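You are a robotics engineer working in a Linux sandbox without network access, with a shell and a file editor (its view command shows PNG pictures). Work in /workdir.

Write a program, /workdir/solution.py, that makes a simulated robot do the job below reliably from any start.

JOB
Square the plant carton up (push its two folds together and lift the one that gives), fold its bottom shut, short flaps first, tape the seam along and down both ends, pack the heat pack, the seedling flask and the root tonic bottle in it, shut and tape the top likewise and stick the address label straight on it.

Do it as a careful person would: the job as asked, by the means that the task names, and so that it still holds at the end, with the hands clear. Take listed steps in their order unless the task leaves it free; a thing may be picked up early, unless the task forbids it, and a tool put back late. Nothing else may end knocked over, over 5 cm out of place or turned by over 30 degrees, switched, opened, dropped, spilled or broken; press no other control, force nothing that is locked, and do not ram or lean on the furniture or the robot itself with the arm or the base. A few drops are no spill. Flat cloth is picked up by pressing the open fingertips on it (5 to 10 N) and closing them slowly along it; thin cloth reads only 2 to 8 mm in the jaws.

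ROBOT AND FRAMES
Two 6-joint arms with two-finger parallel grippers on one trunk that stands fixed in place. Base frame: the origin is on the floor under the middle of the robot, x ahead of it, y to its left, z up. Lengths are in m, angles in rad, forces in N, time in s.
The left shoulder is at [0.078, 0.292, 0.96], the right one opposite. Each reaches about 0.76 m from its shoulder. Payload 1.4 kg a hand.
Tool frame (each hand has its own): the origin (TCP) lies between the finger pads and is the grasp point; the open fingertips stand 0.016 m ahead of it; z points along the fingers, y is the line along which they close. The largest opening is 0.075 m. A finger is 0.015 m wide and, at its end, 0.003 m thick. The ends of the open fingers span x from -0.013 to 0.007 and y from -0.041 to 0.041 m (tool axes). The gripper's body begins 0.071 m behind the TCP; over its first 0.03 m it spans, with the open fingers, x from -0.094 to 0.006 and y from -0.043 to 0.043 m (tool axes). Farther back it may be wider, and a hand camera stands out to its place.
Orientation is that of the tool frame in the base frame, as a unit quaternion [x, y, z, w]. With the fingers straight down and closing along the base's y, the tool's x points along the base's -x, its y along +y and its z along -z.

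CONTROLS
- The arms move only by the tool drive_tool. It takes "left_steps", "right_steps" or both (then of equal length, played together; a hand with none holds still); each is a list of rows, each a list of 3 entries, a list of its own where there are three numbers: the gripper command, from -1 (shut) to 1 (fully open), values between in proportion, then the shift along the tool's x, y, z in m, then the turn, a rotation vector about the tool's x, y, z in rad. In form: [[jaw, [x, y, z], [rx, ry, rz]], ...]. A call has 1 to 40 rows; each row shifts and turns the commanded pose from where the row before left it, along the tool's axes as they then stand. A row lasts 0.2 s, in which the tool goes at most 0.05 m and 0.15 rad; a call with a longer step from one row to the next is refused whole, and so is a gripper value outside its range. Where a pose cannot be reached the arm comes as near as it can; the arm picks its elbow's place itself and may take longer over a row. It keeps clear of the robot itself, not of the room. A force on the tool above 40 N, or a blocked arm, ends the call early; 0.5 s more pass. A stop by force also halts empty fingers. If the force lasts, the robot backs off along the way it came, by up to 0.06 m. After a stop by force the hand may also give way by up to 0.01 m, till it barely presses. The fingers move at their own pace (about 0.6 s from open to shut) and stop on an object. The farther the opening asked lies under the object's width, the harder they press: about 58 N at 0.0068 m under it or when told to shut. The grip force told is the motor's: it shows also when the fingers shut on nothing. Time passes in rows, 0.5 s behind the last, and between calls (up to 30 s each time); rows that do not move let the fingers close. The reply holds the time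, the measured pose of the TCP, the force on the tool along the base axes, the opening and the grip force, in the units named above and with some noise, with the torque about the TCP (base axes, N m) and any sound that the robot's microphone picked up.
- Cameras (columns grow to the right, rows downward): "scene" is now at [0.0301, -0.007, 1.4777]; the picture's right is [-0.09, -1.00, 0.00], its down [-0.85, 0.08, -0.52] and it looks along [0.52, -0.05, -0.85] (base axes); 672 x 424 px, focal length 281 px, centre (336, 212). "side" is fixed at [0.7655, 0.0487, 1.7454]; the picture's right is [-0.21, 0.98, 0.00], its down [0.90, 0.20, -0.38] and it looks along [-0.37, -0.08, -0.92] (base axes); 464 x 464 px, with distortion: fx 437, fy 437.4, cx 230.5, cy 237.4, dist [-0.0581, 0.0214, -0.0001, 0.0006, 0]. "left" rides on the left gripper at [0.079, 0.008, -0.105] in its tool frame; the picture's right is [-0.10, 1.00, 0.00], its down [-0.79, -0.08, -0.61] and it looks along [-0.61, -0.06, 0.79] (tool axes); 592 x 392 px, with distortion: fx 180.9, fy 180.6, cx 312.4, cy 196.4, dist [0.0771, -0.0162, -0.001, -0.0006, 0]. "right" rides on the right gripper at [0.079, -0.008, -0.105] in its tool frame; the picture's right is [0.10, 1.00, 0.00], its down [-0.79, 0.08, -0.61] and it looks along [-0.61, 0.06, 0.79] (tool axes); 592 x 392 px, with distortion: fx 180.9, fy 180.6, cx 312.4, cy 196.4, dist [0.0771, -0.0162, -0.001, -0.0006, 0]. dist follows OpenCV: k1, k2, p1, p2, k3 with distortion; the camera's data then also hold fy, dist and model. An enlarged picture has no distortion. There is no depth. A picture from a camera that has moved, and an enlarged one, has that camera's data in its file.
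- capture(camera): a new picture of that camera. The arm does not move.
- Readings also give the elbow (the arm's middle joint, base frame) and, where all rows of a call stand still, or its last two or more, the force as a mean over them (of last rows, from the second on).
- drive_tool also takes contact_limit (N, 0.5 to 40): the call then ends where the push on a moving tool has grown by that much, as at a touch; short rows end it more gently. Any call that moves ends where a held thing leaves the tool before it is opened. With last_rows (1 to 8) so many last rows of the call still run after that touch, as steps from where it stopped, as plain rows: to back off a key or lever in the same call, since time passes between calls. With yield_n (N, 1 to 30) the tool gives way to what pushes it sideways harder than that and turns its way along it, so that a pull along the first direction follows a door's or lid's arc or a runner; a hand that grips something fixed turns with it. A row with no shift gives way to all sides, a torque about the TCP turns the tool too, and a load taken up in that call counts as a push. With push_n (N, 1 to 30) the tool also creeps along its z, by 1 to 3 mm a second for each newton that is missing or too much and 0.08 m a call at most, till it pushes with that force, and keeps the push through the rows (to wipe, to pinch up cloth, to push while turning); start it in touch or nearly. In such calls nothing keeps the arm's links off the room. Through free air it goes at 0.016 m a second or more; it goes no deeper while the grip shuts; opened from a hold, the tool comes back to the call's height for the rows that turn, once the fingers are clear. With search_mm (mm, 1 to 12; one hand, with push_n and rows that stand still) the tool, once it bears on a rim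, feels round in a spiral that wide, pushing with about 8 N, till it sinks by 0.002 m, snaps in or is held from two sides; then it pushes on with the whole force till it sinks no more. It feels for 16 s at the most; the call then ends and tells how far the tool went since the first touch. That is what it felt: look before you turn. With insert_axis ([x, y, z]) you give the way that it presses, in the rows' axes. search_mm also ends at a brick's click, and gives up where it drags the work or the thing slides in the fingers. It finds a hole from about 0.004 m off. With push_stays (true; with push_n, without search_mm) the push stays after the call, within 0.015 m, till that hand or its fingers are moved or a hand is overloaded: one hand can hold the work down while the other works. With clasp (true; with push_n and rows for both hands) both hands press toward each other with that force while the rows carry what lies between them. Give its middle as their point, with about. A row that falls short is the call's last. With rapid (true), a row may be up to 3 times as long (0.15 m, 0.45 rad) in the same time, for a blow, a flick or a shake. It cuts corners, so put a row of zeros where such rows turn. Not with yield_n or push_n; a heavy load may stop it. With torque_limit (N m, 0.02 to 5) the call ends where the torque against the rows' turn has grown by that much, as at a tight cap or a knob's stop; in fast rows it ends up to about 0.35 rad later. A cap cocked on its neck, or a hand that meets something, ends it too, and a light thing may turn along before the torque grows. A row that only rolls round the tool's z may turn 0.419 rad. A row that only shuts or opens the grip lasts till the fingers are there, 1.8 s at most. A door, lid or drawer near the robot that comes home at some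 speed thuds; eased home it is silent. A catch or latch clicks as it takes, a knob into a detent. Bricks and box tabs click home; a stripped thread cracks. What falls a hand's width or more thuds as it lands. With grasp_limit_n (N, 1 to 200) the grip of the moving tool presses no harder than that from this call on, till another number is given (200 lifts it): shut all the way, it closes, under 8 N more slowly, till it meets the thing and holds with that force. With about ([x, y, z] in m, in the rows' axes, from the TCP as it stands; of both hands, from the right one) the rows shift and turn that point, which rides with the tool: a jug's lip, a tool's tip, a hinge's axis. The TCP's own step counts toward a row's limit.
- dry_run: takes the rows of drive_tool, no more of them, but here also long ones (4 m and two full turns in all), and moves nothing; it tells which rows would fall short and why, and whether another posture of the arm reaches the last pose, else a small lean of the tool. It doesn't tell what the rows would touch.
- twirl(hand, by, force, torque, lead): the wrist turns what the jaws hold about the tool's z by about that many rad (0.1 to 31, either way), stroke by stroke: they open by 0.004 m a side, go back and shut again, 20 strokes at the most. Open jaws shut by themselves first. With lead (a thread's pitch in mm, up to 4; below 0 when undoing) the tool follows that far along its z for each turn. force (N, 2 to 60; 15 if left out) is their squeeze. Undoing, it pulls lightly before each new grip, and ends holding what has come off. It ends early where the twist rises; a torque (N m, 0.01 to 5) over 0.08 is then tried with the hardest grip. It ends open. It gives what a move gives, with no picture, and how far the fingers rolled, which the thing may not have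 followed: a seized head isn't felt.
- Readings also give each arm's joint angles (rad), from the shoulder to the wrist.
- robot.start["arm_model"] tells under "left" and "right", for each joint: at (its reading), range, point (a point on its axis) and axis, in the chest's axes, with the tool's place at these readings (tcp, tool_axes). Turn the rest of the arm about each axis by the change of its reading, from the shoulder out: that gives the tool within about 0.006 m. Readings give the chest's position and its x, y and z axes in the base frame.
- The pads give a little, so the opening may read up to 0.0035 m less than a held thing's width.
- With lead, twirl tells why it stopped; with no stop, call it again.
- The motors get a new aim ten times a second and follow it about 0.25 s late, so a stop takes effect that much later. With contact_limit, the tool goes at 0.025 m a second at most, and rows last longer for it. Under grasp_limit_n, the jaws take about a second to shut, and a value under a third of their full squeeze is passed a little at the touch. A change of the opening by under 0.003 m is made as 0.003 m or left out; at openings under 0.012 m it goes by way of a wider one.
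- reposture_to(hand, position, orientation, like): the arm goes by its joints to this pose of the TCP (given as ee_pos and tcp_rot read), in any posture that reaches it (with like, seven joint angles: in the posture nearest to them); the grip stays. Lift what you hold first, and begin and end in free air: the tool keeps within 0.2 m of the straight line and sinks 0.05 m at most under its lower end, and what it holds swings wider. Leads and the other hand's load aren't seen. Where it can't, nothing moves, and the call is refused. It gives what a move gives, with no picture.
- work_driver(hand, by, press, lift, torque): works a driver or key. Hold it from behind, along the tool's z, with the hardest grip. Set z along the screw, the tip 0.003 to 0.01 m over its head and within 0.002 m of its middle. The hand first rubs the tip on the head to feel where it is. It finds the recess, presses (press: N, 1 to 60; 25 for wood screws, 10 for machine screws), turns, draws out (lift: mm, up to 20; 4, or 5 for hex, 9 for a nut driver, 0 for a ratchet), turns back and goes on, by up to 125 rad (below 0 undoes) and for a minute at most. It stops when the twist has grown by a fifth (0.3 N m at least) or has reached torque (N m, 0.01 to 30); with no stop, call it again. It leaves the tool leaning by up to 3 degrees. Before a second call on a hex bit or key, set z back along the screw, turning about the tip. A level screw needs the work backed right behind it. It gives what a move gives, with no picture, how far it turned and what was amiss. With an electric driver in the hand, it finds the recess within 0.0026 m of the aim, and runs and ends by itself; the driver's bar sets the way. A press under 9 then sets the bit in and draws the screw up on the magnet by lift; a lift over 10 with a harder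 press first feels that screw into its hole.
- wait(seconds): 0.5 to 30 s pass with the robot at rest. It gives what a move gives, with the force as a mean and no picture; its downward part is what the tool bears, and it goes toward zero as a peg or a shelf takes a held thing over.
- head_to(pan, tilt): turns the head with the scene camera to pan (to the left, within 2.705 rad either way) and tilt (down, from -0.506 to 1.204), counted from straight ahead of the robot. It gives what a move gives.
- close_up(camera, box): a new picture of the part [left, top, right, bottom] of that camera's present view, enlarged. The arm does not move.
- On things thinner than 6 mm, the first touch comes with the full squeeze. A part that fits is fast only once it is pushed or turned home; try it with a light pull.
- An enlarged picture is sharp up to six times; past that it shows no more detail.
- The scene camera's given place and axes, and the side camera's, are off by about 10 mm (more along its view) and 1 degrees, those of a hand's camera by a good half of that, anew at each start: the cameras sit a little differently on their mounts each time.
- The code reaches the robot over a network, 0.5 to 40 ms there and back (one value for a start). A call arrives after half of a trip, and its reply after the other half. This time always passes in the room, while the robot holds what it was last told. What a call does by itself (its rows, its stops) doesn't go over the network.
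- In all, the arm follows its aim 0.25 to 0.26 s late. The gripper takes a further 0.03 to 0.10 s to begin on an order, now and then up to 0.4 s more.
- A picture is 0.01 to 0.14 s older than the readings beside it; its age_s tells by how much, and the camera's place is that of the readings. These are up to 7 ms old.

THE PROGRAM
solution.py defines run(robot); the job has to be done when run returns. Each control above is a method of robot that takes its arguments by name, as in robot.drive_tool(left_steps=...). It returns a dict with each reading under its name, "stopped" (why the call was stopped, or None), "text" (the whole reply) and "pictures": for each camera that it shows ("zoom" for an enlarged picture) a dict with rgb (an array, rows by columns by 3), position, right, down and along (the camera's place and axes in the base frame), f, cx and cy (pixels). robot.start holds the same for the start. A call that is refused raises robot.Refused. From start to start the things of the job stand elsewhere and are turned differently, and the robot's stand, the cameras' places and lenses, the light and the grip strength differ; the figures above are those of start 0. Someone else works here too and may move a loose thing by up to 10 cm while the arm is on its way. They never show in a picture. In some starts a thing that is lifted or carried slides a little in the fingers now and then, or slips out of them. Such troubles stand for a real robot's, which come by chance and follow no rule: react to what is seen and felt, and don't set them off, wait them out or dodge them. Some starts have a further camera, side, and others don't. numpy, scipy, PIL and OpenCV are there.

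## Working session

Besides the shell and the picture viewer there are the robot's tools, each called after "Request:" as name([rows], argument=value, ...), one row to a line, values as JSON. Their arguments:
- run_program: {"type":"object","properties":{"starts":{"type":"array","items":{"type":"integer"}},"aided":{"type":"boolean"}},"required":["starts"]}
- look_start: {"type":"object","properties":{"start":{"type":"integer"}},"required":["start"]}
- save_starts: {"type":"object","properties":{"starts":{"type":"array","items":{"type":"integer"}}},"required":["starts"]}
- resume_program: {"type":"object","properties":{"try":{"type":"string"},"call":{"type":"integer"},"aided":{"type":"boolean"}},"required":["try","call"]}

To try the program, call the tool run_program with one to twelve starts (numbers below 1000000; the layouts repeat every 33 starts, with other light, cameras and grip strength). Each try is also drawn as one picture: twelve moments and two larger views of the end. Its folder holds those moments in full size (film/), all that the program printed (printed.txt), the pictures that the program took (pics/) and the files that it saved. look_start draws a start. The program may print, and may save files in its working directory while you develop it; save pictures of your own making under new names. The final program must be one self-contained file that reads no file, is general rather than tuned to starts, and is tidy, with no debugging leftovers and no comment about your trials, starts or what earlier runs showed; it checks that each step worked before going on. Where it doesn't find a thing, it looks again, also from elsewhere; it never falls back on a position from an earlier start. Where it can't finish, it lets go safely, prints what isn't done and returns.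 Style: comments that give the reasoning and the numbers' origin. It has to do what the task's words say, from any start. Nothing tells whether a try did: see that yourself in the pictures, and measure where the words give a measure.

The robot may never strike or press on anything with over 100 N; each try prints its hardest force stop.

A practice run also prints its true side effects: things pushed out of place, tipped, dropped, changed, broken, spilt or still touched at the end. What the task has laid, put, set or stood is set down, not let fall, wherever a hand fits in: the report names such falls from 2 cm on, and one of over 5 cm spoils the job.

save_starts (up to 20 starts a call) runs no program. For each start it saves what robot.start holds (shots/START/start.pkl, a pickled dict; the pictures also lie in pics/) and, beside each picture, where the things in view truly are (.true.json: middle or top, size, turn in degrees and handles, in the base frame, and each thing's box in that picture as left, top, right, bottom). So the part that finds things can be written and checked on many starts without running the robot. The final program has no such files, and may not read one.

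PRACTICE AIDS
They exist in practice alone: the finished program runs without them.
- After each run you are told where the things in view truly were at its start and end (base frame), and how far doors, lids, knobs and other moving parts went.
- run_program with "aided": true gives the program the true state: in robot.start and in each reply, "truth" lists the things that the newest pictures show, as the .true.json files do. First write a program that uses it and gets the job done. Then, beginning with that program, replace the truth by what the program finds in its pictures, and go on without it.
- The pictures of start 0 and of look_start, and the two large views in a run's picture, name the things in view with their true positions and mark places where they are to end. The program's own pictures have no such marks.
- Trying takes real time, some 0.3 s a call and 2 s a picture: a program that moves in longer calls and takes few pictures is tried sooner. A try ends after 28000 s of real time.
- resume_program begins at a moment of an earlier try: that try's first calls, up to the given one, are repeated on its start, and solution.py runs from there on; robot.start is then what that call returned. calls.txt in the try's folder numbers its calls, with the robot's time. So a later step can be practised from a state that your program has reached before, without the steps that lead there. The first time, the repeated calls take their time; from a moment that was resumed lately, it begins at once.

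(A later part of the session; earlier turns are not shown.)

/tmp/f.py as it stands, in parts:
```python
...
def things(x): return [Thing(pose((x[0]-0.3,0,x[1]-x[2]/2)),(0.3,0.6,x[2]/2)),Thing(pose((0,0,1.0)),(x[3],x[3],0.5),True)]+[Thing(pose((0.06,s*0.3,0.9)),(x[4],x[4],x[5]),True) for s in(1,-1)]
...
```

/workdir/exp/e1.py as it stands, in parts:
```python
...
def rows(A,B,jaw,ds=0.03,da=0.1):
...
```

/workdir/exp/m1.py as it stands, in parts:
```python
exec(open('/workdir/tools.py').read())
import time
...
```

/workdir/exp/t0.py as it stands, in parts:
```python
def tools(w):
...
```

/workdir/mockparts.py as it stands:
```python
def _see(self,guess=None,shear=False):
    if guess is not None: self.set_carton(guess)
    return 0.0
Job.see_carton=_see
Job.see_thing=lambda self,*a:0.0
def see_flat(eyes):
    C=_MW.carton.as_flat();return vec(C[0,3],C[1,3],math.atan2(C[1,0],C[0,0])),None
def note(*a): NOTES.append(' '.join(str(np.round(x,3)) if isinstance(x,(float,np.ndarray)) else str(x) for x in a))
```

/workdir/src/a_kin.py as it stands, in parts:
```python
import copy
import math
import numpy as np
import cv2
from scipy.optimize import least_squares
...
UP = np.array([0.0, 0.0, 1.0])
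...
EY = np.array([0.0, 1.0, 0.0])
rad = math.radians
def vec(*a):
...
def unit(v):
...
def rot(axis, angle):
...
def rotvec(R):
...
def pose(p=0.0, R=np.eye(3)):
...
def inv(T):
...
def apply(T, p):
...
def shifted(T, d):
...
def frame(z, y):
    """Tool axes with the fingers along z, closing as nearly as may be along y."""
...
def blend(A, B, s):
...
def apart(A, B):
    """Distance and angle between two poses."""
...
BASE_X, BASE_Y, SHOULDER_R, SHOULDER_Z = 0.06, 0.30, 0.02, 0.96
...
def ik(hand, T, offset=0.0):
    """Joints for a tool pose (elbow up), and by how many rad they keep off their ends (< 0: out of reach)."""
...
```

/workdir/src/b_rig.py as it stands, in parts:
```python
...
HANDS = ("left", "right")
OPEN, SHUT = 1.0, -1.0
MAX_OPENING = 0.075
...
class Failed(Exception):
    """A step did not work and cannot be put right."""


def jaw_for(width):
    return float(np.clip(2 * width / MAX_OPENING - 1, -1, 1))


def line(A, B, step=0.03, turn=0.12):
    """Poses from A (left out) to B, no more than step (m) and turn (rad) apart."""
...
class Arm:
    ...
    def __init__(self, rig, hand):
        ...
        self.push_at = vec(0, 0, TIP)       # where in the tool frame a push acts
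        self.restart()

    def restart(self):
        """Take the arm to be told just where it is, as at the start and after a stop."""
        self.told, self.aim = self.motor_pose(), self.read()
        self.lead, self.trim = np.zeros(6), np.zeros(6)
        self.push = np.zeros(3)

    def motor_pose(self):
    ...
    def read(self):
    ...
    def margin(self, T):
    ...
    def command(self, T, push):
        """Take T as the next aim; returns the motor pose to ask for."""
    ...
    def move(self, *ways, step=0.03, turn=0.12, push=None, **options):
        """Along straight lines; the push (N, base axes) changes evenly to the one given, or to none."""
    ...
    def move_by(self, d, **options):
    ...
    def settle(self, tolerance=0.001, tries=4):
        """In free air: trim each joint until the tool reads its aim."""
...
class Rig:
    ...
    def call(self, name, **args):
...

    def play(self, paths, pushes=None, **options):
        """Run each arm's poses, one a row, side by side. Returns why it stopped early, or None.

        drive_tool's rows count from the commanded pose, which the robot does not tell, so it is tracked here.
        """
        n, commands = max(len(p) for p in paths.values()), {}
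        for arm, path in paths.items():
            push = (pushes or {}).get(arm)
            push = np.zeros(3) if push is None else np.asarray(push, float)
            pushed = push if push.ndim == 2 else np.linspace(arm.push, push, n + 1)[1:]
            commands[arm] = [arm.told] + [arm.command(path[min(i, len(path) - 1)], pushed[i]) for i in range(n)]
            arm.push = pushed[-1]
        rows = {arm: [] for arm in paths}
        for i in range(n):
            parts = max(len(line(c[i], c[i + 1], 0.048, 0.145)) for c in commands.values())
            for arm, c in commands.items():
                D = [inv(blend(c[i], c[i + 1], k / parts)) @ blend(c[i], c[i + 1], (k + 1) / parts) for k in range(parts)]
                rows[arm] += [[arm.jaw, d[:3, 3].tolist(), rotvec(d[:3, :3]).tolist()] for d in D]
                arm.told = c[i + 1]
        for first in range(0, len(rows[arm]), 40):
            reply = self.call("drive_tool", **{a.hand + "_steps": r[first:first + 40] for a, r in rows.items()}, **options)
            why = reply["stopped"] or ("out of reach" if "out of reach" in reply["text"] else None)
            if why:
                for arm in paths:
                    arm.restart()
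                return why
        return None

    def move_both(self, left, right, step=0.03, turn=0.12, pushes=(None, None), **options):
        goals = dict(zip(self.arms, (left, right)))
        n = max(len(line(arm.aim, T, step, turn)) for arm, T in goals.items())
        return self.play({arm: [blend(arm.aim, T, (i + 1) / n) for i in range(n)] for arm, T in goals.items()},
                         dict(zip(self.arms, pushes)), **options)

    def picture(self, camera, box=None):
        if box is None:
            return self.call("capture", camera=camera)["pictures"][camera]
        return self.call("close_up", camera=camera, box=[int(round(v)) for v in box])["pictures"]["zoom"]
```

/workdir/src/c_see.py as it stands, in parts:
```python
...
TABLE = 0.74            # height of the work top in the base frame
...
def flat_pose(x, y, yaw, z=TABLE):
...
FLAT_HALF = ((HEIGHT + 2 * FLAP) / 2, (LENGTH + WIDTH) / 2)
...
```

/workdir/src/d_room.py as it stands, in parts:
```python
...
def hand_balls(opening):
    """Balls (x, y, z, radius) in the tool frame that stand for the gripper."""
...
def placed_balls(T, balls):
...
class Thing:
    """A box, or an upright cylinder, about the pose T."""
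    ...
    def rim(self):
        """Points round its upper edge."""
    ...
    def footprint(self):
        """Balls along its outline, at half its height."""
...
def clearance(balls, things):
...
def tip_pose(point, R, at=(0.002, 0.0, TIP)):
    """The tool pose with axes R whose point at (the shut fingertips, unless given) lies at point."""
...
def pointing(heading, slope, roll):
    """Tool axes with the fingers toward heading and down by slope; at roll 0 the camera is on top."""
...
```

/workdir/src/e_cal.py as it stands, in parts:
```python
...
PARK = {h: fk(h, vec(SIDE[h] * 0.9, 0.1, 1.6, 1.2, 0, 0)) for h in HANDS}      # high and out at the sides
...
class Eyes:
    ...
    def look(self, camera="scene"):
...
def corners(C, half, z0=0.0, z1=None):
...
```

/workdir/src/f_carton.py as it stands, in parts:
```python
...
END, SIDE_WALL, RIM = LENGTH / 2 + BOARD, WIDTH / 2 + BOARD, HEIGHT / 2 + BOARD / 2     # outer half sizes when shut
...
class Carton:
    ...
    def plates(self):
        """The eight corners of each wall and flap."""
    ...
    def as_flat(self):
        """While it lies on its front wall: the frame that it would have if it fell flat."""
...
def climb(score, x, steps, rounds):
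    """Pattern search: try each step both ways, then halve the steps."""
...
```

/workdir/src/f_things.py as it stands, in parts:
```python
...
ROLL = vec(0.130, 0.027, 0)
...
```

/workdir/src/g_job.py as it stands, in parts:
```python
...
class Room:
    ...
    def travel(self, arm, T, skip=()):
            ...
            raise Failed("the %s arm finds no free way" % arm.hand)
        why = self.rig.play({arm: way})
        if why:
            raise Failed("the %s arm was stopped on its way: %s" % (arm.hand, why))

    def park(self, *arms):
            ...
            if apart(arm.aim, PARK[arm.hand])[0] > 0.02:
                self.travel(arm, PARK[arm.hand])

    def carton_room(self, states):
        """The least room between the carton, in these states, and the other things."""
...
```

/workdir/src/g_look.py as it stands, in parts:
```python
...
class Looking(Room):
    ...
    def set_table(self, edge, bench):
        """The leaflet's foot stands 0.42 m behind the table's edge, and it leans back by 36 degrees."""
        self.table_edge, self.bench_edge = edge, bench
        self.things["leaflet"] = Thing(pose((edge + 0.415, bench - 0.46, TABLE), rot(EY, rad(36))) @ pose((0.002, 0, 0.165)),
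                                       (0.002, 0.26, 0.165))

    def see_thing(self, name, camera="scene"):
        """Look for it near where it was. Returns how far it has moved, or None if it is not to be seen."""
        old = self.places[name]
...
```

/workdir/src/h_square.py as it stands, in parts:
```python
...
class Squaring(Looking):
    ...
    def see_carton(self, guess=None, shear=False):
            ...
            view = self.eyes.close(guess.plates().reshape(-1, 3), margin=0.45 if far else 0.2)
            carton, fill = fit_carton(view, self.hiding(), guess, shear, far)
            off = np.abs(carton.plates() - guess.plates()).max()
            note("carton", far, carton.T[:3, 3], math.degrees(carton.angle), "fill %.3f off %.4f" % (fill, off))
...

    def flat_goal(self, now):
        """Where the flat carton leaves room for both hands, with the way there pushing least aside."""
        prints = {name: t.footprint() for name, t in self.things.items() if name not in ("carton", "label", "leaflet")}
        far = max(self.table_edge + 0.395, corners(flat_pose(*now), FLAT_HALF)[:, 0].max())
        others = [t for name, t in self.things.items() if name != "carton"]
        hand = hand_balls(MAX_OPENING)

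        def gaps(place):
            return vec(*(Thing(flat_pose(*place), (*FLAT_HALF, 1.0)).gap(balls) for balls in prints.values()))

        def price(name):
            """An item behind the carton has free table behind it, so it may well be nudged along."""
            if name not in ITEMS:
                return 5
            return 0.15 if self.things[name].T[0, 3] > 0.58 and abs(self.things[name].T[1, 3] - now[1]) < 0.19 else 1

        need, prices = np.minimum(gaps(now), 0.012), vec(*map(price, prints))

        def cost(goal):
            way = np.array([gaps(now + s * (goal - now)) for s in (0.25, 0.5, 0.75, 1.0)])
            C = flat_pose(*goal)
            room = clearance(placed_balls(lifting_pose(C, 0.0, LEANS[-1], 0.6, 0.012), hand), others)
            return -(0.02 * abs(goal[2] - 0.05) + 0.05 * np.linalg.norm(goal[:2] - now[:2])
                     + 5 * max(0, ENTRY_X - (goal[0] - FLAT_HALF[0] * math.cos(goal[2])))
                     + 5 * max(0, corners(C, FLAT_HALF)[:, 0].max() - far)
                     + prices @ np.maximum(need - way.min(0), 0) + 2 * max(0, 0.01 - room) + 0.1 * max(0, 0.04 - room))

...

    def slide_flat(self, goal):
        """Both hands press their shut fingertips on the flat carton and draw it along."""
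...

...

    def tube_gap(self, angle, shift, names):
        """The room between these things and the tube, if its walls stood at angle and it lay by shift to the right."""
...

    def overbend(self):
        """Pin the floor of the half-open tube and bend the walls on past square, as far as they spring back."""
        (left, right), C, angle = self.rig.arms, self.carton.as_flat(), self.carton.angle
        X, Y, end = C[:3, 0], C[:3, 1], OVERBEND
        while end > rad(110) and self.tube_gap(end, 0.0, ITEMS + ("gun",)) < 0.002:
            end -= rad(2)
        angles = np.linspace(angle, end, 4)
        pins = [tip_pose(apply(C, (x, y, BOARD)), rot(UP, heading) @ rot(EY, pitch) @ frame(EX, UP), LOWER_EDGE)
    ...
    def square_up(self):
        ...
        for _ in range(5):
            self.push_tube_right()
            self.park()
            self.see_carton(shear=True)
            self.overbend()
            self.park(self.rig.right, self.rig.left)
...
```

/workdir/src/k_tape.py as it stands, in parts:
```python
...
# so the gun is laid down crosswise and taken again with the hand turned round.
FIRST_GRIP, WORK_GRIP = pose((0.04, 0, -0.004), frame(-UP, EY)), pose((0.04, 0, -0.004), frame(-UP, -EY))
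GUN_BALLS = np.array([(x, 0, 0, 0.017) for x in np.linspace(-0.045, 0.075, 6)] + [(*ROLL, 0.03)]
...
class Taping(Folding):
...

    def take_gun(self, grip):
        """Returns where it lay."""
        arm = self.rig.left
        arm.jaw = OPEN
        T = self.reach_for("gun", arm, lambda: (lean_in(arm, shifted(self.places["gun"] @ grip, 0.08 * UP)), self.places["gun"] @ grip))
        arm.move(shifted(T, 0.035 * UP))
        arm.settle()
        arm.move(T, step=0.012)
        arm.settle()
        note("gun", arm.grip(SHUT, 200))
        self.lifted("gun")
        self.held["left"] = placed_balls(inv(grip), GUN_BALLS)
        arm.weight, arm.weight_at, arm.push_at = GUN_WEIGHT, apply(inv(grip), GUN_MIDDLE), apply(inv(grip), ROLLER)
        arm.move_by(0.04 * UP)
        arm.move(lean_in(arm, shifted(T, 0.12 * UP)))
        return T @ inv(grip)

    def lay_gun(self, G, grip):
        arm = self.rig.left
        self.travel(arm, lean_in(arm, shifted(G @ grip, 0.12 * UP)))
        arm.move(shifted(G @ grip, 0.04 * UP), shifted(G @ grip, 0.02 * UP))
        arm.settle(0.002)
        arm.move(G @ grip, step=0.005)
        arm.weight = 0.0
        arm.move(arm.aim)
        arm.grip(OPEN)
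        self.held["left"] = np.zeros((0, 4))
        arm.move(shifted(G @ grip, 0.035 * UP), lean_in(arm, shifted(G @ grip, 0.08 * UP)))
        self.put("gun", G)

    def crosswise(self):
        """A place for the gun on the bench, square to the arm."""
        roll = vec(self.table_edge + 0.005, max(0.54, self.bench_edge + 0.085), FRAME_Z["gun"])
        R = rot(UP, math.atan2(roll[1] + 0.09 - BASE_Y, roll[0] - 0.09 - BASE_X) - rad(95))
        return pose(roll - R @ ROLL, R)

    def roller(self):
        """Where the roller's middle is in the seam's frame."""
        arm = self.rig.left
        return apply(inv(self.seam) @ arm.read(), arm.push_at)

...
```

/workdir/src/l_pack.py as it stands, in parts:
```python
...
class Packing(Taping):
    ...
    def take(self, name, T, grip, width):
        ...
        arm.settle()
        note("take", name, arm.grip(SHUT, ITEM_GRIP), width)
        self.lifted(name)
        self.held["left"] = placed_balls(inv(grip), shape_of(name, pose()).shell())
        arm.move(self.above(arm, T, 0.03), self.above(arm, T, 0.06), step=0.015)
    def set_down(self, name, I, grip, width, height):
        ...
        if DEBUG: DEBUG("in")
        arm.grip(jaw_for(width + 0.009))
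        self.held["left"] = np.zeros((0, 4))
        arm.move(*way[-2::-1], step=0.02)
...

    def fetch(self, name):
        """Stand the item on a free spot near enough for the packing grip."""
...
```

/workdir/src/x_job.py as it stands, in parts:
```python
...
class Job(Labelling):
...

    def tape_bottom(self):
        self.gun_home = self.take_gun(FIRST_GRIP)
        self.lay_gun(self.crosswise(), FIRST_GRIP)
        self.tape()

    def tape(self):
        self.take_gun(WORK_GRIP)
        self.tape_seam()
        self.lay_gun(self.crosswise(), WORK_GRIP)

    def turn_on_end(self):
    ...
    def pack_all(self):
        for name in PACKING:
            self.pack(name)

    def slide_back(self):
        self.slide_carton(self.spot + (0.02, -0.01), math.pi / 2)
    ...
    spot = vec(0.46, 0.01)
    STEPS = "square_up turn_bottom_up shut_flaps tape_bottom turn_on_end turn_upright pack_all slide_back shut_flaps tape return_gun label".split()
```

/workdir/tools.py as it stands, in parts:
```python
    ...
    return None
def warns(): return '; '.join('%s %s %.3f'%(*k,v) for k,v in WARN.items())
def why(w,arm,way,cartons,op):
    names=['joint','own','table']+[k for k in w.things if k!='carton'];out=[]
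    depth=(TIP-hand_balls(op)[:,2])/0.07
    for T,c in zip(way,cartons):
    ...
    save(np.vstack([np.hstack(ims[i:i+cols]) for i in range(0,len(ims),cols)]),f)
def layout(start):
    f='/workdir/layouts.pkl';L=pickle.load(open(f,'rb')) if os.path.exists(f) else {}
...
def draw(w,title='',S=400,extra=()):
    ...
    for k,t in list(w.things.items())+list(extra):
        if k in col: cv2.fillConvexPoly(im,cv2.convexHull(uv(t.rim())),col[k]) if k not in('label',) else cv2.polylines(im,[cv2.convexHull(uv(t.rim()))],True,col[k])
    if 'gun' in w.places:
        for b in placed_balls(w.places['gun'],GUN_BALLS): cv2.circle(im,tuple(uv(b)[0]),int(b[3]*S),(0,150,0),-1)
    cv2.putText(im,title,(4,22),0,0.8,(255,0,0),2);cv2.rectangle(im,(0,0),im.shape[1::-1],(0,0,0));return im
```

```bash
cd /workdir && cp -r src src_old9
python3 - <<'E'
def sub(f,a,b,n=1):
    s=open(f).read();assert a in s,(f,a);open(f,'w').write(s.replace(a,b) if n==0 else s.replace(a,b,n))
def between(f,a,b,new):
    s=open(f).read();i=s.index(a);j=s.index(b,i) if b else len(s);open(f,'w').write(s[:i]+new+s[j:])
sub('src/a_kin.py','import math\n','import math\nimport re\n')
f='src/b_rig.py'
sub(f,'''def jaw_for(width):''','''class Mishap(Failed):
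    """A step did not work, but may do so when it is tried again from a new look."""


def jaw_for(width):''')
sub(f,'''"""A step did not work and cannot be put right."""''','''"""A step did not work."""''')
sub(f,'''        self.restart()

    def restart(self):
        """Take the arm to be told just where it is, as at the start and after a stop."""
        self.told, self.aim = self.motor_pose(), self.read()
        self.lead, self.trim = np.zeros(6), np.zeros(6)
        self.push = np.zeros(3)
''','''        self.load = None                    # the name of what the jaws hold
        self.told, self.told_is_sure = self.motor_pose(), True
        self.restart()

    def restart(self):
        """Aim at where the arm is, with no push, as at the start and after a stop."""
        self.aim = self.read()
        self.lead, self.trim = np.zeros(6), np.zeros(6)
        self.push = np.zeros(3)

    def confirm_told(self):
        """In free air: give the commanded pose outright, for after a stop it is only known roughly."""
        if not self.told_is_sure:
            self.rig.call("reposture_to", hand=self.hand, position=self.told[:3, 3].tolist(),
                          orientation=Rotation.from_matrix(self.told[:3, :3]).as_quat().tolist())
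            self.told_is_sure = True
''')
between(f,'    def play(self, paths','    def move_both','''    def play(self, paths, pushes=None, **options):
        """Run each arm's poses, one a row, side by side; a push is one force to change to, or one for each row."""
        n, commands = max(len(p) for p in paths.values()), {}
        for arm, path in paths.items():
            push = (pushes or {}).get(arm)
            push = np.zeros(3) if push is None else np.asarray(push, float)
            pushed = push if push.ndim == 2 else np.linspace(arm.push, push, n + 1)[1:]
            commands[arm] = [arm.command(path[min(i, len(path) - 1)], pushed[i]) for i in range(n)]
            arm.push = pushed[-1]
        try:
            while n:
                done = self.drive(commands, options)
                commands, n = {arm: c[done:] for arm, c in commands.items()}, n - done
        except Mishap:
            for arm in paths:
                arm.restart()
            raise

    def drive(self, commands, options):
        """Send as many of these motor poses as one call takes, and return how many are behind us.

        drive_tool's rows count from the commanded pose, which the robot does not tell, so it is tracked here.
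        """
        poses, ends = {arm: [arm.told] for arm in commands}, []
        for goals in zip(*commands.values()):
            parts = max(len(line(p[-1], T, 0.048, 0.145)) for p, T in zip(poses.values(), goals))
            if ends and ends[-1] + parts > 40:
                break
            for p, T in zip(poses.values(), goals):
                p += [blend(p[-1], T, (k + 1) / parts) for k in range(parts)]
            ends.append(len(p) - 1)
        reply = self.call("drive_tool", **options, **{
            arm.hand + "_steps": [[arm.jaw, D[:3, 3].tolist(), rotvec(D[:3, :3]).tolist()] for D in map(np.matmul, map(inv, p), p[1:])]
            for arm, p in poses.items()})
        # A stop ends the call, and so does a row that falls short.
        stop = re.match(r"stopped in row (\\d+) \\((left|right)", reply["stopped"] or "")
        short = {hand: (int(row), float(d), float(a)) for hand, row, d, a in re.findall(
            r"(left|right) hand out of reach.*?row (\\d+).*?short by ([\\d.]+) m and ([\\d.]+) rad", reply["text"])}
        row = int(stop[1]) if stop else min((s[0] for s in short.values()), default=ends[-1])
        for arm, p in poses.items():
            arm.told = arm.motor_pose() if reply["stopped"] else p[row]
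            if arm.hand in short and not reply["stopped"]:
                d, a = apart(p[row - 1], p[row])
                back = short[arm.hand][1] / d if d > 0.2 * a else short[arm.hand][2] / max(a, 1e-6)
                arm.told = blend(p[row], p[row - 1], min(1.0, back))
            arm.told_is_sure &= not (reply["stopped"] or short)
        # Fingers that merely lose touch with something count as having lost a held thing, too.
        if reply["stopped"] and not (stop and "held thing" in reply["stopped"] and self.arm(stop[2]).load is None):
            raise Mishap(reply["stopped"])
        if any(d > 0.015 or a > 0.08 for _, d, a in short.values()):
            raise Mishap("an arm was held back short of its aim")
        return max(1, sum(end <= row for end in ends))

''')
f='src/g_job.py'
sub(f,'''        why = self.rig.play({arm: way})
        if why:
            raise Failed("the %s arm was stopped on its way: %s" % (arm.hand, why))
''','''        self.rig.play({arm: way})
''')
sub(f,'''                self.travel(arm, PARK[arm.hand])
''','''                self.travel(arm, PARK[arm.hand])
            arm.confirm_told()
''')
f='src/g_look.py'
sub(f,'''        """The leaflet's foot stands 0.42 m behind the table's edge, and it leans back by 36 degrees."""
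        self.table_edge, self.bench_edge = edge, bench
''','''        """The leaflet's foot stands 0.42 m behind the table's edge, and it leans back by 36 degrees.

        The bench's own work lies from 0.165 m behind that edge and 0.08 m to the left of the table on.
        """
        self.table_edge, self.bench_edge = edge, bench
        self.things["shirts"] = Thing(pose((edge + 0.365, bench + 0.33, TABLE + 0.02)), (0.2, 0.25, 0.02))
''')
f='src/h_square.py'
between(f,'    def flat_goal(self, now):','    def slide_flat','''    def flat_goal(self, now):
        """Where the flat carton leaves room for both hands, with a free way there."""
        others = [t for name, t in self.things.items() if name not in ("carton", *ITEMS)]
        prints = [t.footprint() for name, t in self.things.items() if name in ("feeder", "gun")]
        far = max(self.table_edge + 0.395, corners(flat_pose(*now), FLAT_HALF)[:, 0].max())
        hand = hand_balls(MAX_OPENING)

        def gaps(place):
            return vec(*(Thing(flat_pose(*place), (*FLAT_HALF, 1.0)).gap(balls) for balls in prints))

        need = np.minimum(gaps(now), 0.012)

        def cost(goal):
            way = np.array([gaps(now + s * (goal - now)) for s in (0.25, 0.5, 0.75, 1.0)])
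            C = flat_pose(*goal)
            room = clearance(placed_balls(lifting_pose(C, 0.0, LEANS[-1], 0.6, 0.012), hand), others)
            return -(0.02 * abs(goal[2] - 0.05) + 0.05 * np.linalg.norm(goal[:2] - now[:2]) + 0.1 * abs(goal[1])
                     + 5 * max(0, ENTRY_X - (goal[0] - FLAT_HALF[0] * math.cos(goal[2])))
                     + 5 * max(0, corners(C, FLAT_HALF)[:, 0].max() - far) + 0.3 * max(0, goal[0] - 0.515)
                     + 5 * np.maximum(need - way.min(0), 0).sum() + 2 * max(0, 0.01 - room) + 0.3 * max(0, 0.035 - room))

        steps = [(0.02, 0, 0), (0, 0.02, 0), (0, 0, 0.1), (0, 0.02, 0.1), (0, 0.02, -0.1), (0.02, 0, 0.1), (0.02, 0, -0.1)]
        return max((climb(cost, (max(now[0], 0.505), now[1], yaw), steps, 4) for yaw in (0.05, now[2])), key=lambda r: r[1])[0]

''')
between(f,'    def tube_gap(self','    def overbend','')
sub(f,'''        X, Y, end = C[:3, 0], C[:3, 1], OVERBEND
        while end > rad(110) and self.tube_gap(end, 0.0, ITEMS + ("gun",)) < 0.002:
            end -= rad(2)
''','''        X, Y, end = C[:3, 0], C[:3, 1], OVERBEND
''')
sub(f,'''            self.push_tube_right()
            self.park()
            self.see_carton(shear=True)
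''','')
sub(f,'''            carton, fill = fit_carton(view, self.hiding(), guess, shear, far)
''','''            hidden = self.hiding()
            if guess.T[2, 2] > 0.9:     # what is packed in it or stuck on it is no card
                hidden = np.vstack([hidden, vec(*(guess.T[:3, 3] + RIM * UP), 0.04)])
            carton, fill = fit_carton(view, hidden, guess, shear, far)
''')

f='src/k_tape.py'
between(f,'FIRST_GRIP, WORK_GRIP =','GUN_BALLS','''WORK_GRIP = pose((0.04, 0, -0.004), frame(-UP, -EY))
CARRYING_GRIPS = [pose(WORK_GRIP[:3, 3], rot(EY, -rad(lean)) @ frame(-UP, EY)) for lean in (0, 8, 16, 24, 32, 40)]
''')
between(f,'    def take_gun(self','    def roller(self','''    def take_gun(self, grip):
        """Returns where it lay."""
        arm = self.rig.left
        arm.jaw = OPEN
        T = self.reach_for("gun", arm, lambda: (lean_in(arm, shifted(self.places["gun"] @ grip, 0.08 * UP)), self.places["gun"] @ grip))
        arm.move(shifted(T, 0.035 * UP))
        arm.settle()
        self.lifted("gun")
        arm.move(T, step=0.012)
        arm.settle()
        note("gun", arm.grip(SHUT, 200))
        self.held["left"] = placed_balls(inv(grip), GUN_BALLS)
        arm.load, arm.weight, arm.weight_at, arm.push_at = "gun", GUN_WEIGHT, apply(inv(grip), GUN_MIDDLE), apply(inv(grip), ROLLER)
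        arm.move_by(0.04 * UP)
        arm.move(lean_in(arm, shifted(T, 0.12 * UP)))
        return T @ inv(grip)

    def lay_gun(self, G, grip):
        arm = self.rig.left
        self.travel(arm, lean_in(arm, shifted(G @ grip, 0.12 * UP)))
        arm.move(shifted(G @ grip, 0.04 * UP), shifted(G @ grip, 0.02 * UP))
        arm.settle(0.002)
        arm.move(G @ grip, step=0.005)
        arm.load, arm.weight = None, 0.0
        arm.move(arm.aim)
        arm.grip(OPEN)
        self.held["left"] = np.zeros((0, 4))
        arm.move(shifted(G @ grip, 0.035 * UP), lean_in(arm, shifted(G @ grip, 0.08 * UP)))
        self.put("gun", G)

    def carry_gun(self, G):
        """Lay the gun at G, with the fingers as upright as the reach allows. Returns where it lay."""
        arm = self.rig.left
        grip = max(CARRYING_GRIPS, key=lambda grip: min(0.12, *(arm.margin(shifted(P @ grip, 0.04 * UP)) for P in (G, self.places["gun"]))))
        was = self.take_gun(grip)
        self.lay_gun(G, grip)
        return was

    def crosswise(self):
        """A place for the gun on the free front of the bench, square to the arm and far to the left."""
        arm, others, best = self.rig.left, [t for name, t in self.things.items() if name != "gun"], (-1.0, None)
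        for x in self.table_edge + vec(-0.02, 0.005, 0.03, 0.055, 0.08):
            for y in self.bench_edge + np.arange(0.04, 0.22, 0.02):
                R = rot(UP, math.atan2(y + 0.09 - BASE_Y, x - 0.09 - BASE_X) - rad(95))
                G = pose(vec(x, y, FRAME_Z["gun"]) - R @ ROLL, R)
                room = min(clearance(placed_balls(G, GUN_BALLS), others),
                           *(self.gap(arm, shifted(G @ grip, z * UP), ("arm", "gun", "table"), MAX_OPENING)
                             for grip in (WORK_GRIP, CARRYING_GRIPS[0]) for z in (0, 0.04)))
                best = max(best, (min(room, 0.015) + 0.03 * (y - x), G), key=lambda b: b[0])
        return best[1]

''')

f='src/l_pack.py'
sub(f,'''        note("take", name, arm.grip(SHUT, ITEM_GRIP), width)
        self.lifted(name)
''','''        note("take", name, arm.grip(SHUT, ITEM_GRIP), width)
        arm.load = name
''')
sub(f,'''        arm.settle(0.002)
        arm.move(T, step=0.012)
''','''        arm.settle(0.002)
        self.lifted(name)
        arm.move(T, step=0.012)
''')
sub(f,'''        arm.grip(jaw_for(width + 0.009))
''','''        arm.load = None
        arm.grip(jaw_for(width + 0.009))
''')
between(f,'    def fetch(self, name):',None,'''    def plan_fetch(self, name):
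        grips = [item_grip(name, slope, back, depth) for slope in (70, 60, 50, 42, 35, 28) for back, depth in
                 (((0, 0.03), (0, 0.042)) if self.things[name].is_round else ((0.02, 0.016), (0, 0.016), (-0.02, 0.016)))]
        return self.plan_take(name, grips, (0, -12, 12))

    def free_spot(self, name, grip, stored):
        """A spot far to the left, where this grip can set the item down, and the packing grip can take it and those stored."""
        arm, best = self.rig.left, (-1.0, None)
        others = [t for other, t in self.things.items() if other != name]
        hands = [self.balls(arm, self.plan_take(other, [PACKING[other][0]])[1], MAX_OPENING) for other in stored]
        for y in self.bench_edge - np.arange(0.035, 0.2, 0.02):
            for x in np.arange(self.table_edge + 0.04, 0.6, 0.02):
                I = pose((x, y, FRAME_Z[name]), rot(UP, math.atan2(y - BASE_Y, x - BASE_X)))
                item, worth = shape_of(name, I), 0.1 * y + (0.01 if name == "heat pack" else -0.01) * x
                room = min(0.015, (arm.margin(I @ PACKING[name][0]) + 0.06) / 8, arm.margin(I @ grip) / 8)
                if room + worth > best[0]:
                    room = min(room, clearance(item.shell(), others) - 0.005, *map(item.gap, hands),
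                               *(self.gap(arm, lean_in(arm, I @ g), ("table", "arm", name), MAX_OPENING) for g in (grip, PACKING[name][0])))
                    best = max(best, (room + worth, I, room), key=lambda b: b[0])
        note("spot", name, best[1][:2, 3], best[2])
        return best[1]

    def drag_heat_pack(self):
        """Where it lies too far off and crosswise for the jaws, draw it nearer under the shut fingertips."""
        arm, I, best = self.rig.left, self.places["heat pack"], (-1.0, None)
        others = [t for name, t in self.things.items() if name != "heat pack"]
        shell, base = self.things["heat pack"].shell(), vec(BASE_X, BASE_Y, I[2, 3])
        need = min(0.01, clearance(shell, others) - 0.002)
        point = max((apply(I, (s * 0.025, 0, HALF["heat pack"][2])) for s in (-1, 1)), key=lambda p: p[1] - p[0])
        heading = math.atan2(point[1] - BASE_Y, point[0] - BASE_X)
        for d in (length * vec(math.cos(a), math.sin(a), 0) for a in np.radians(np.arange(60, 270, 15)) for length in (0.04, 0.07, 0.1, 0.13)):
            gain = np.linalg.norm(I[:3, 3] - base) - np.linalg.norm(I[:3, 3] + d - base)
            if gain > best[0] and all(clearance(shell + (*(s * d), 0), others) > need for s in (0.25, 0.5, 0.75, 1)):
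                for slope, roll in ((slope, roll) for slope in (55, 45, 38, 30) for roll in (180, 120, -120)):
                    T = tip_pose(point, pointing(heading, rad(slope), rad(roll)))
                    if min(self.gap(arm, shifted(T, s), ("arm", "heat pack"), 0.0) for s in (0.03 * UP, 0 * d, d / 2, d)) > 0.004:
                        best = (gain, T, d)
                        break
        note("drag", best[0], best[-1])
        if best[0] < 0.01:
            raise Failed("the heat pack cannot be reached")
        held, d = inv(I) @ best[1], best[2]
        arm.jaw, arm.push_at = SHUT, TIP_MIDDLE
        T = self.reach_for("heat pack", arm, lambda: (self.above(arm, self.places["heat pack"] @ held, 0.06), self.places["heat pack"] @ held))
        arm.move(shifted(T, 0.015 * UP))
        arm.settle(0.002)
        arm.move(T, step=0.008)
        arm.move(T, push=-3 * UP)
        arm.move_by(d, step=0.01, push=-3 * UP + 1.5 * unit(d))
        arm.move(arm.aim)
        self.put("heat pack", shifted(self.places["heat pack"], d))
        arm.move_by(0.03 * UP)

    def clear_table(self, edge):
        """See that the items stand to the left of edge, out of the carton's way, and near enough for the packing grip."""
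        for _ in range(10):
            loose = [name for name in ITEMS if name in self.places]
            stored = [name for name in loose if self.things[name].rim()[:, 1].min() > edge
                      and self.plan_take(name, [PACKING[name][0]])[0] > 0.004]
            plans = {name: self.plan_fetch(name) for name in loose if name not in stored}
            if not plans:
                return
            name = max(plans, key=lambda name: round(plans[name][0], 3) + 0.001 * self.places[name][1, 3])
            room, T, grip = plans[name]
            note("fetch", name, room)
            if room > 0.002:
                I, width = self.free_spot(name, grip, stored), 2 * HALF[name][1]
                self.take(name, T, grip, width)
                self.set_down(name, I, grip, width, 0.06)
            elif "heat pack" in plans:
                self.drag_heat_pack()
            else:
                raise Failed("the %s cannot be reached" % name)
            self.look_round()
        raise Failed("the items cannot be put out of the way")

    def pack(self, name):
        grip, width, place = PACKING[name]
        self.take(name, self.plan_take(name, [grip])[1], grip, width)
        self.set_down(name, self.floor() @ place, grip, width, 0.21)
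        self.lifted(name)
''')
f='src/x_job.py'
between(f,'    def tape_bottom(self):','    def tape(self)','''    def make_room(self):
        self.gun_home = self.carry_gun(self.crosswise())
        self.look_round()
        flat = self.carton.as_flat()
        y = self.flat_goal(vec(*flat[:2, 3], math.atan2(flat[1, 0], flat[0, 0])))[1]
        note("room", y, self.bench_edge - y)
        self.clear_table(min(y + FLAT_HALF[1] + 0.125, self.bench_edge - 0.16))

''')
sub(f,'''        self.take_gun(FIRST_GRIP)
        self.lay_gun(self.gun_home, FIRST_GRIP)
''','''        self.carry_gun(self.gun_home)
''')
sub(f,'''        self.take_gun(WORK_GRIP)
        self.tape_seam()
        self.lay_gun(self.crosswise(), WORK_GRIP)
''','''        place = self.take_gun(WORK_GRIP)
        self.tape_seam()
        self.lay_gun(place, WORK_GRIP)
''')
sub(f,'''        for name in PACKING:
            self.pack(name)
''','''        for name in PACKING:
            self.clear_table(0.0)
            self.pack(name)
''')
sub(f,'"square_up turn_bottom_up shut_flaps tape_bottom ','"make_room square_up turn_bottom_up shut_flaps tape ')
E
sed -i 's/^def layout(start):/def layout(start):/' tools.py
cat > mj <<'E'
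#!/usr/bin/env python3
"""./mj [-v] [-sN] starts... : the job (its first N steps) on the mock"""
import os
os.environ['OMP_NUM_THREADS']='1'
import sys,time
exec(open('/workdir/tools.py').read())
cv2.setNumThreads(1)
V='-v' in sys.argv;N=next((int(a[2:]) for a in sys.argv if a.startswith('-s')),99)
K=next((a[2:].split(',') for a in sys.argv if a.startswith('-k')),[])
def one(s):
    w=mock(s);t0=time.time();out=[];im=None
    for n,step in enumerate(Job.STEPS[:N]):
        WARN.clear();NOTES.clear();err=''
        try: getattr(w,step)();w.look_round()
        except Failed as e: err=' FAILED '+str(e)+' @'+'>'.join(f.name for f in traceback.extract_tb(e.__traceback__)[1:])
        except Exception as e: err=' EXC '+traceback.format_exc()[-300:]
        for k in list(WARN):
            if k[0].startswith('pin_lower') and 'told' in k[1] and WARN[k]>-0.008 or k[1].endswith('told far') and WARN[k]>-0.16 or k[1]=='told arms' and WARN[k]>0.02: del WARN[k]
        ks=[x for x in NOTES if x.split()[0] in K]
        if WARN or err or V or ks: out.append('   %s: %s%s %s'%(step,warns(),err,' | '.join(ks))+(''.join('\n        '+x for x in NOTES if not x.startswith('steer')) if V else ''))
        if n<2: im=draw(w,str(s))
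        if err: break
    return '%d (%.0fs)'%(s,time.time()-t0)+'\n'.join(out),im
if __name__=='__main__':
    from multiprocessing import Pool
    S=[int(a) for a in sys.argv[1:] if a[0]!='-'] or range(33);ims=[]
    for s in S: layout(s)
    with Pool(2) as p:
        for r,im in p.imap(one,S): print(r,flush=True);ims.append(im)
    tile(ims,5,330)
E
python3 - <<'E'
s=open('/workdir/tools.py').read()
s=s.replace("""        if k in col: cv2.fillConvexPoly(im,cv2.convexHull(uv(t.rim())),col[k])""","""        if k=='carton': cv2.fillConvexPoly(im,cv2.convexHull(uv(w.carton.plates().reshape(-1,3))),col[k])
        elif k in col: cv2.fillConvexPoly(im,cv2.convexHull(uv(t.rim())),col[k])""")
s=s.replace("""def warns(): return '; '.join('%s %s %.3f'%(*k,v) for k,v in WARN.items())""","""def warns():
    m={}
    for (fn,kind),v in WARN.items(): k=(fn.split(':')[0],kind);m[k]=min(m.get(k,9),v)
    return '; '.join('%s %s %.3f'%(*k,v) for k,v in m.items())""")
open('/workdir/tools.py','w').write(s)
E
time ./mj -s3 -kspot,drag,room,carry | cut -c1-300
```

```text
0 (12s)   make_room: take_gun left gun -0.014 room 0.027 0.399 | spot flask [0.34  0.391] 0.015 | spot heat pack [0.58  0.391] 0.015 | spot bottle [0.48  0.391] 0.015
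   square_up: pin_lower_layer right told far -0.161 
   turn_bottom_up:  carry 36 21 0.01 | carry 17 17 0.015
1 (12s)   make_room: take_gun left gun -0.014 room 0.001 0.425 | spot flask [0.34  0.391] 0.015 | spot bottle [0.42  0.391] 0.015 | spot heat pack [0.58  0.351] 0.015
   turn_bottom_up:  carry 1 21 0.006 | carry 1 17 0.015
2 (11s)   make_room: take_gun left gun -0.014 room 0.036 0.44 | spot flask [0.31  0.441] 0.015 | spot heat pack [0.59  0.441] 0.015 | spot bottle [0.39  0.441] 0.015
   square_up: slide_flat right own 0.016; slide_flat right told own 0.005; pin_lower_layer right told far -0.163; pin_lower_layer told arms -0.008; bend_walls left own 0.019 
   turn_bottom_up:  carry 1 20 0.002 | carry 1 17 0.012
3 (17s)   make_room: take_gun left gun -0.014 room 0.027 0.399 | spot flask [0.34  0.391] 0.015 | spot heat pack [0.58  0.391] 0.015 | spot bottle [0.5   0.351] 0.015
   square_up: overbend left own 0.019; overbend left told own 0.010 
   turn_bottom_up: turn_carton left told margin 0.005; turn_carton left margin 0.009 carry 1 21 0.006 | carry 1 17 0.015
4 (10s)   make_room: take_gun left gun -0.016 room -0.0 0.426 | spot flask [0.39  0.391] 0.015 | spot bottle [0.47  0.391] 0.015 | spot heat pack [0.59  0.331] 0.015
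   turn_bottom_up:  carry 36 1 0.01 | carry 29 1 0.014
5 (11s)   make_room: take_gun left gun -0.014 room 0.097 0.429 | spot bottle [0.34  0.491] 0.015 | spot flask [0.42  0.491] 0.015 | spot heat pack [0.58  0.471] 0.015
   square_up: pin_lower_layer right told far -0.175; overbend left own 0.019; bend_walls left own 0.018 
   turn_bottom_up: turn_carton right label 0.001; turn_carton right feeder 0.001; go right label 0.003 carry 36 20 -0.007 | carry 29 16 0.003 | carry 36 14 -0.014
6 (21s)   make_room: take_gun left gun -0.015 room 0.127 0.449 | spot bottle [0.39  0.541] 0.015 | spot flask [0.47  0.501] 0.015 | spot heat pack [0.59  0.421] 0.015 | spot heat pack [0.59  0.501] 0.015
   square_up: pin_lower_layer right told far -0.198; overbend left own 0.019; bend_walls right margin -0.010; bend_walls right told margin -0.011; bend_walls left own 0.018 
   turn_bottom_up: turn_carton right label 0.001; turn_carton right feeder 0.001; go right label 0.003 carry 36 20 -0.007 | carry 29 16 0.003 | carry 36 13 -0.006
7 (12s)   make_room: take_gun left gun -0.015 room -0.001 0.427 | spot flask [0.34  0.391] 0.015 | spot bottle [0.42  0.391] 0.015 | spot heat pack [0.52  0.371] 0.015
   square_up: overbend left own 0.019; bend_walls left own 0.018 
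   turn_bottom_up:  carry 6 11 0.015
8 (11s)   make_room: take_gun left gun -0.014 room 0.037 0.489 | spot heat pack [0.58  0.491] 0.015 | spot flask [0.34  0.491] 0.015 | spot bottle [0.42  0.491] 0.015
   square_up: pin_lower_layer right told far -0.164; overbend left own 0.019; bend_walls left own 0.018 
   turn_bottom_up: turn_carton right label 0.001; turn_carton right feeder 0.001; go right label 0.003 carry 21 20 -0.007 | carry 17 16 0.003 | carry 6 11 -0.019
9 (15s)   make_room: take_gun left gun -0.014; drag_heat_pack left heat pack -0.003 room 0.064 0.462 | spot flask [0.34  0.491] 0.015 | spot bottle [0.42  0.491] 0.015 | drag 0.13 [-0.13  0.    0.  ] | spot heat pack [0.58  0.491] 0.015
   square_up: pin_lower_layer right told far -0.166; overbend left own 0.018 
   turn_bottom_up: turn_carton right feeder -0.000; go right feeder 0.002 carry 35 1 -0.008 | carry 28 1 0.002 | carry 35 12 -0.013
10 (10s)   make_room: take_gun left gun -0.014 room 0.035 0.491 | spot heat pack [0.58  0.491] 0.015 | spot flask [0.34  0.491] 0.015
   square_up: pin_lower_layer right told far -0.161 
   turn_bottom_up: turn_carton left told margin 0.005; turn_carton left margin -0.004; go right feeder 0.003; turn_carton right label 0.001; turn_carton right feeder 0.001; go right label 0.003 carry 1 20 -0.007 | carry 1 20 0.003 | carry 21 20 -0.027
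11 (12s)   make_room: take_gun left gun -0.015 room 0.048 0.478 | spot flask [0.39  0.491] 0.015 | spot heat pack [0.59  0.491] 0.015 | spot bottle [0.47  0.491] 0.015
   square_up: pin_lower_layer right told far -0.167 
   turn_bottom_up:  carry 21 1 0.005 | carry 17 1 0.006 | carry 21 1 -0.005
12 (12s)   make_room: take_gun left gun -0.014 room 0.001 0.375 | spot flask [0.39  0.341] 0.015 | spot heat pack [0.59  0.281] 0.014 | spot bottle [0.47  0.341] 0.015
   turn_bottom_up:  carry 1 21 0.011 | carry 1 17 0.015
13 (10s)   make_room: take_gun left gun -0.015 room 0.001 0.375 | spot bottle [0.39  0.341] 0.015 | spot flask [0.47  0.341] 0.015 | spot heat pack [0.59  0.281] 0.015
   turn_bottom_up:  carry 1 21 0.011 | carry 1 17 0.015
14 (9s)   make_room: take_gun left gun -0.015 room 0.063 0.513 | spot flask [0.39  0.541] 0.015 | spot heat pack [0.57  0.541] 0.015 | spot bottle [0.47  0.521] 0.015
   square_up: pin_lower_layer right told far -0.169; overbend left own 0.019; bend_walls left own 0.018 
   turn_bottom_up:  carry 21 1 0.015
15 (12s)   make_room: take_gun left gun -0.014 room 0.0 0.476 | spot heat pack [0.59  0.441] 0.015 | spot flask [0.39  0.441] 0.015 | spot bottle [0.49  0.441] 0.015
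   turn_bottom_up: go right margin 0.029; turn_carton right label 0.001; turn_carton right feeder 0.001; go right label 0.003 carry 6 1 0.001 | carry 5 16 0.003 | carry 6 11 -0.011
16 (16s)   make_room: take_gun left gun -0.014 room 0.107 0.419 | spot heat pack [0.59  0.491] 0.015 | spot flask [0.31  0.491] 0.015 | spot bottle [0.39  0.491] 0.015
   square_up: pin_lower_layer right told far -0.192; bend_walls told arms 0.016 
   turn_bottom_up: turn_carton right label 0.001; turn_carton right feeder 0.001; go right label 0.003 carry 21 20 -0.007 | carry 29 16 0.003 | carry 36 13 -0.015
17 (13s)   make_room: take_gun left gun -0.014; take left leaflet -0.001 room -0.0 0.426 | spot flask [0.34  0.391] 0.015 | spot heat pack [0.58  0.391] 0.015 | spot bottle [0.48  0.351] 0.013
   square_up: overbend left own 0.019; bend_walls left own 0.018 
   turn_bottom_up: go right label 0.001 carry 21 1 0.003 | carry 1 26 0.007 | carry 6 11 -0.004
18 (13s)   make_room: take_gun left gun -0.014 room 0.052 0.424 | spot heat pack [0.58  0.441] 0.015 | spot flask [0.34  0.441] 0.015 | spot bottle [0.5   0.401] 0.015
   square_up: overbend left own 0.019 
   turn_bottom_up: turn_carton right feeder 0.002 carry 21 21 -0.007 | carry 29 17 0.004 | carry 36 33 -0.009
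19 (9s)   make_room: take_gun left gun -0.014 room -0.001 0.427 | spot flask [0.34  0.391] 0.015 | spot heat pack [0.58  0.391] 0.015 | spot bottle [0.5   0.351] 0.015
   square_up: overbend left own 0.019; bend_walls left own 0.018 
   turn_bottom_up:  carry 36 11 0.01 | carry 29 17 0.015
20 (8s)   make_room: take_gun left gun -0.014 room 0.031 0.395 | spot flask [0.33  0.391] 0.015 | spot bottle [0.41  0.391] 0.015 | spot heat pack [0.59  0.371] 0.015
   square_up: pin_lower_layer right told far -0.161 
   turn_bottom_up: go right feeder -0.002 carry 1 21 -0.003 | carry 1 17 0.008 | carry 21 33 -0.004
21 (12s)   make_room: take_gun left gun -0.014 room 0.078 0.398 | spot heat pack [0.59  0.441] 0.015 | spot flask [0.31  0.441] 0.015 | spot bottle [0.39  0.441] 0.015
   square_up: pin_lower_layer right told far -0.171; bend_walls left own 0.020 
   turn_bottom_up:  carry 26 21 -0.007 | carry 29 17 0.005 | carry 21 12 -0.001
22 (8s)   make_room: take_gun left gun -0.014; set_down left flask 0.003 room 0.0 0.376 | spot flask [0.34  0.341] 0.015 | spot heat pack [0.58  0.341] 0.015 | spot bottle [0.4   0.341] 0.01
   square_up: overbend left own 0.019; bend_walls left own 0.018 
   turn_bottom_up:  carry 26 11 0.01 | carry 5 5 0.015
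23 (11s)   make_room: take_gun left gun -0.014 room 0.001 0.425 | spot heat pack [0.58  0.391] 0.015 | spot flask [0.34  0.391] 0.015 | spot bottle [0.48  0.351] 0.013
   square_up: overbend left own 0.019; bend_walls left own 0.018 
   turn_bottom_up:  carry 21 11 0.002 | carry 1 5 0.01 | carry 6 1 0.015
24 (9s)   make_room: take_gun left gun -0.014; set_down left bottle 0.003 room 0.0 0.426 | spot bottle [0.34  0.391] 0.015 | spot heat pack [0.58  0.391] 0.015 | spot flask [0.4   0.391] 0.009
   square_up: overbend left own 0.019; bend_walls left own 0.018 
   turn_bottom_up: go right feeder 0.000 carry 6 21 0.003 | carry 5 17 0.012
25 (8s)   make_room: take_gun left gun -0.014 room 0.001 0.375 | spot flask [0.33  0.341] 0.015 | spot heat pack [0.59  0.341] 0.015 | spot bottle [0.49  0.341] 0.014
   square_up: pin_lower_layer told arms -0.008; overbend left own 0.020; bend_walls left own 0.019 
   turn_bottom_up:  carry 1 11 -0.003 | carry 1 9 0.012 | carry 6 1 0.014
26 (8s)   make_room: take_gun left gun -0.014 room 0.064 0.462 | spot flask [0.39  0.491] 0.015 | spot heat pack [0.59  0.491] 0.015 | spot bottle [0.49  0.491] 0.013
   square_up: pin_lower_layer right told far -0.169; overbend left own 0.019; bend_walls left own 0.018 
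   turn_bottom_up:  carry 36 1 0.015
27 (9s)   make_room: take_gun left gun -0.014 room -0.0 0.426 | spot heat pack [0.58  0.391] 0.015 | spot flask [0.34  0.391] 0.015 | spot bottle [0.48  0.351] 0.014
   square_up: overbend left own 0.019; bend_walls left own 0.018 
   turn_bottom_up:  carry 21 11 0.003 | carry 1 5 0.01 | carry 6 11 0.015
28 (14s)   make_room: take_gun left gun -0.014; drag_heat_pack left heat pack -0.004 room 0.038 0.438 | spot bottle [0.39  0.441] 0.015 | spot flask [0.47  0.441] 0.015 | drag 0.127 [-0.126  0.034  0.   ] | spot heat pack [0.57  0.421] 0.014
   square_up: pin_lower_layer right told far -0.162 
   turn_bottom_up: turn_carton right feeder 0.001; go right label 0.003 carry 36 20 -0.007 | carry 29 20 0.003 | carry 36 34 -0.007
29 (11s)   make_room: take_gun left gun -0.014 room 0.0 0.426 | spot heat pack [0.58  0.391] 0.015 | spot flask [0.34  0.391] 0.015 | spot bottle [0.48  0.391] 0.013
   square_up: overbend left own 0.019; bend_walls left own 0.018 
   turn_bottom_up: go right feeder 0.000 carry 36 21 0.003 | carry 5 17 0.012
30 (13s)   make_room: take_gun left gun -0.014 room -0.001 0.427 | spot heat pack [0.58  0.391] 0.015 | spot bottle [0.34  0.391] 0.015 | spot flask [0.48  0.391] 0.014
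   square_up: lift_fold told arms 0.014; bend_walls arms -0.006 
   turn_bottom_up: go right feeder -0.003 carry 26 21 -0.005 | carry 29 17 0.004 | carry 21 33 -0.009
31 (11s)   make_room: take_gun left gun -0.014 room -0.002 0.428 | spot flask [0.39  0.391] 0.015 | spot bottle [0.47  0.391] 0.015 | spot heat pack [0.59  0.311] 0.015
   turn_bottom_up:  carry 6 25 0.012 | carry 5 17 0.015
32 (4s)   make_room: take_gun left gun -0.015; drag_heat_pack left heat pack -0.004 FAILED the heat pack cannot be reached @make_room>clear_table>drag_heat_pack room 0.067 0.409 | spot bottle [0.39  0.441] 0.015 | spot flask [0.47  0.441] 0.015 | drag 0.017 [0.   0.04 0.  ] | drag 0.007 [0.018 0.068
real	3m8.303s
user	6m7.825s
sys	0m2.151s
```

```bash
cd /workdir && python3 - <<'E'
exec(open('/workdir/tools.py').read())
ok=[];bad=[]
for d in sorted(glob.glob('/workdir/runs/*/rec.pkl')):
    try: rec=pickle.load(open(d,'rb'))
    except Exception as e: continue
    sync=True
    for r in rec:
        if r['name']!='drive_tool' or 'told' not in r: continue
        s=r['r'].get('stopped')
        if 'out of reach' in r['r']['text']: break
        for h in HANDS:
            if h+'_steps' not in r['args']: continue
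            T=r['told'][h];M=mpose(r,h);rows=r['args'][h+'_steps']
            if s and 'blocked' in s and h in s:
                k=int(re.search(r'row (\d+)',s)[1])
                for row in rows[:k-1:-1] if k<len(rows) else []: T=T@inv(pose(row[1],Rotation.from_rotvec(row[2]).as_matrix()))
                bad.append((d[14:17],r['n'],h,k,len(rows),apart(T,M),ik(h,T)[0]-ik(h,M)[0],s[25:80]))
            elif not s: ok.append((apart(T,M)[0],d[14:17],r['n'],h,len(rows),apart(T,M)[1],ik(h,T)[0]-ik(h,M)[0],r['r'][h+'_contact_force']))
        if s: break
for b in bad: print(b[:5],np.round(b[5],3),b[6].round(2),b[7])
ok.sort(key=lambda o:-o[0]);seen=set()
for o in ok:
    if o[1] in seen: continue
    seen.add(o[1]);print('%.3f'%o[0],o[1:5],'%.2f'%o[5],o[6].round(2),o[7])
    if len(seen)>9: break
print(np.abs([o[6] for o in ok]).max(0))
E
```

```text
('027', 125, 'left', 5, 5) [0.147 0.462] [-0.    0.11  0.07  0.29 -0.01 -0.02] nd): the arm was blocked; the commanded pose is now the
('069', 296, 'right', 6, 6) [0.157 0.536] [-0.    0.13  0.09  0.29 -0.2  -0.01] and): the arm was blocked (hand on something outside); 
0.243 ('084', 289, 'left', 40) 0.67 [-0.47  0.6  -0.18 -0.26 -0.12  0.36] [4.2, 0.4, -1.9]
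0.242 ('065', 288, 'left', 40) 0.67 [-0.47  0.59 -0.19 -0.23 -0.11  0.36] [6.4, -1.4, 0.4]
0.239 ('072', 281, 'left', 40) 0.67 [-0.46  0.59 -0.17 -0.25 -0.12  0.35] [2.2, 2.4, -3.0]
0.214 ('077', 633, 'left', 40) 0.51 [-0.28  0.74 -0.05 -0.7  -0.22  0.06] [6.0, -3.2, -0.8]
0.213 ('078', 633, 'left', 40) 0.50 [-0.28  0.74 -0.06 -0.68 -0.22  0.06] [2.0, -2.4, -4.9]
0.161 ('030', 62, 'left', 40) 0.78 [ 0.21  0.77 -0.68  0.51  0.19  0.14] [1.9, -4.2, 2.5]
0.144 ('040', 67, 'right', 4) 0.42 [ 0.01  0.15  0.1   0.16 -0.03  0.01] [3.9, 0.5, 24.7]
0.144 ('041', 67, 'right', 4) 0.42 [ 0.01  0.16  0.09  0.17 -0.03  0.  ] [0.9, -1.2, 23.8]
0.144 ('035', 65, 'right', 4) 0.42 [ 0.01  0.16  0.09  0.16 -0.03  0.01] [2.6, -0.2, 24.8]
0.144 ('034', 65, 'right', 4) 0.42 [ 0.01  0.16  0.09  0.17 -0.03  0.01] [2.9, 0.5, 24.8]
[0.4716 0.7684 0.6801 0.7181 0.3258 0.3623]
```

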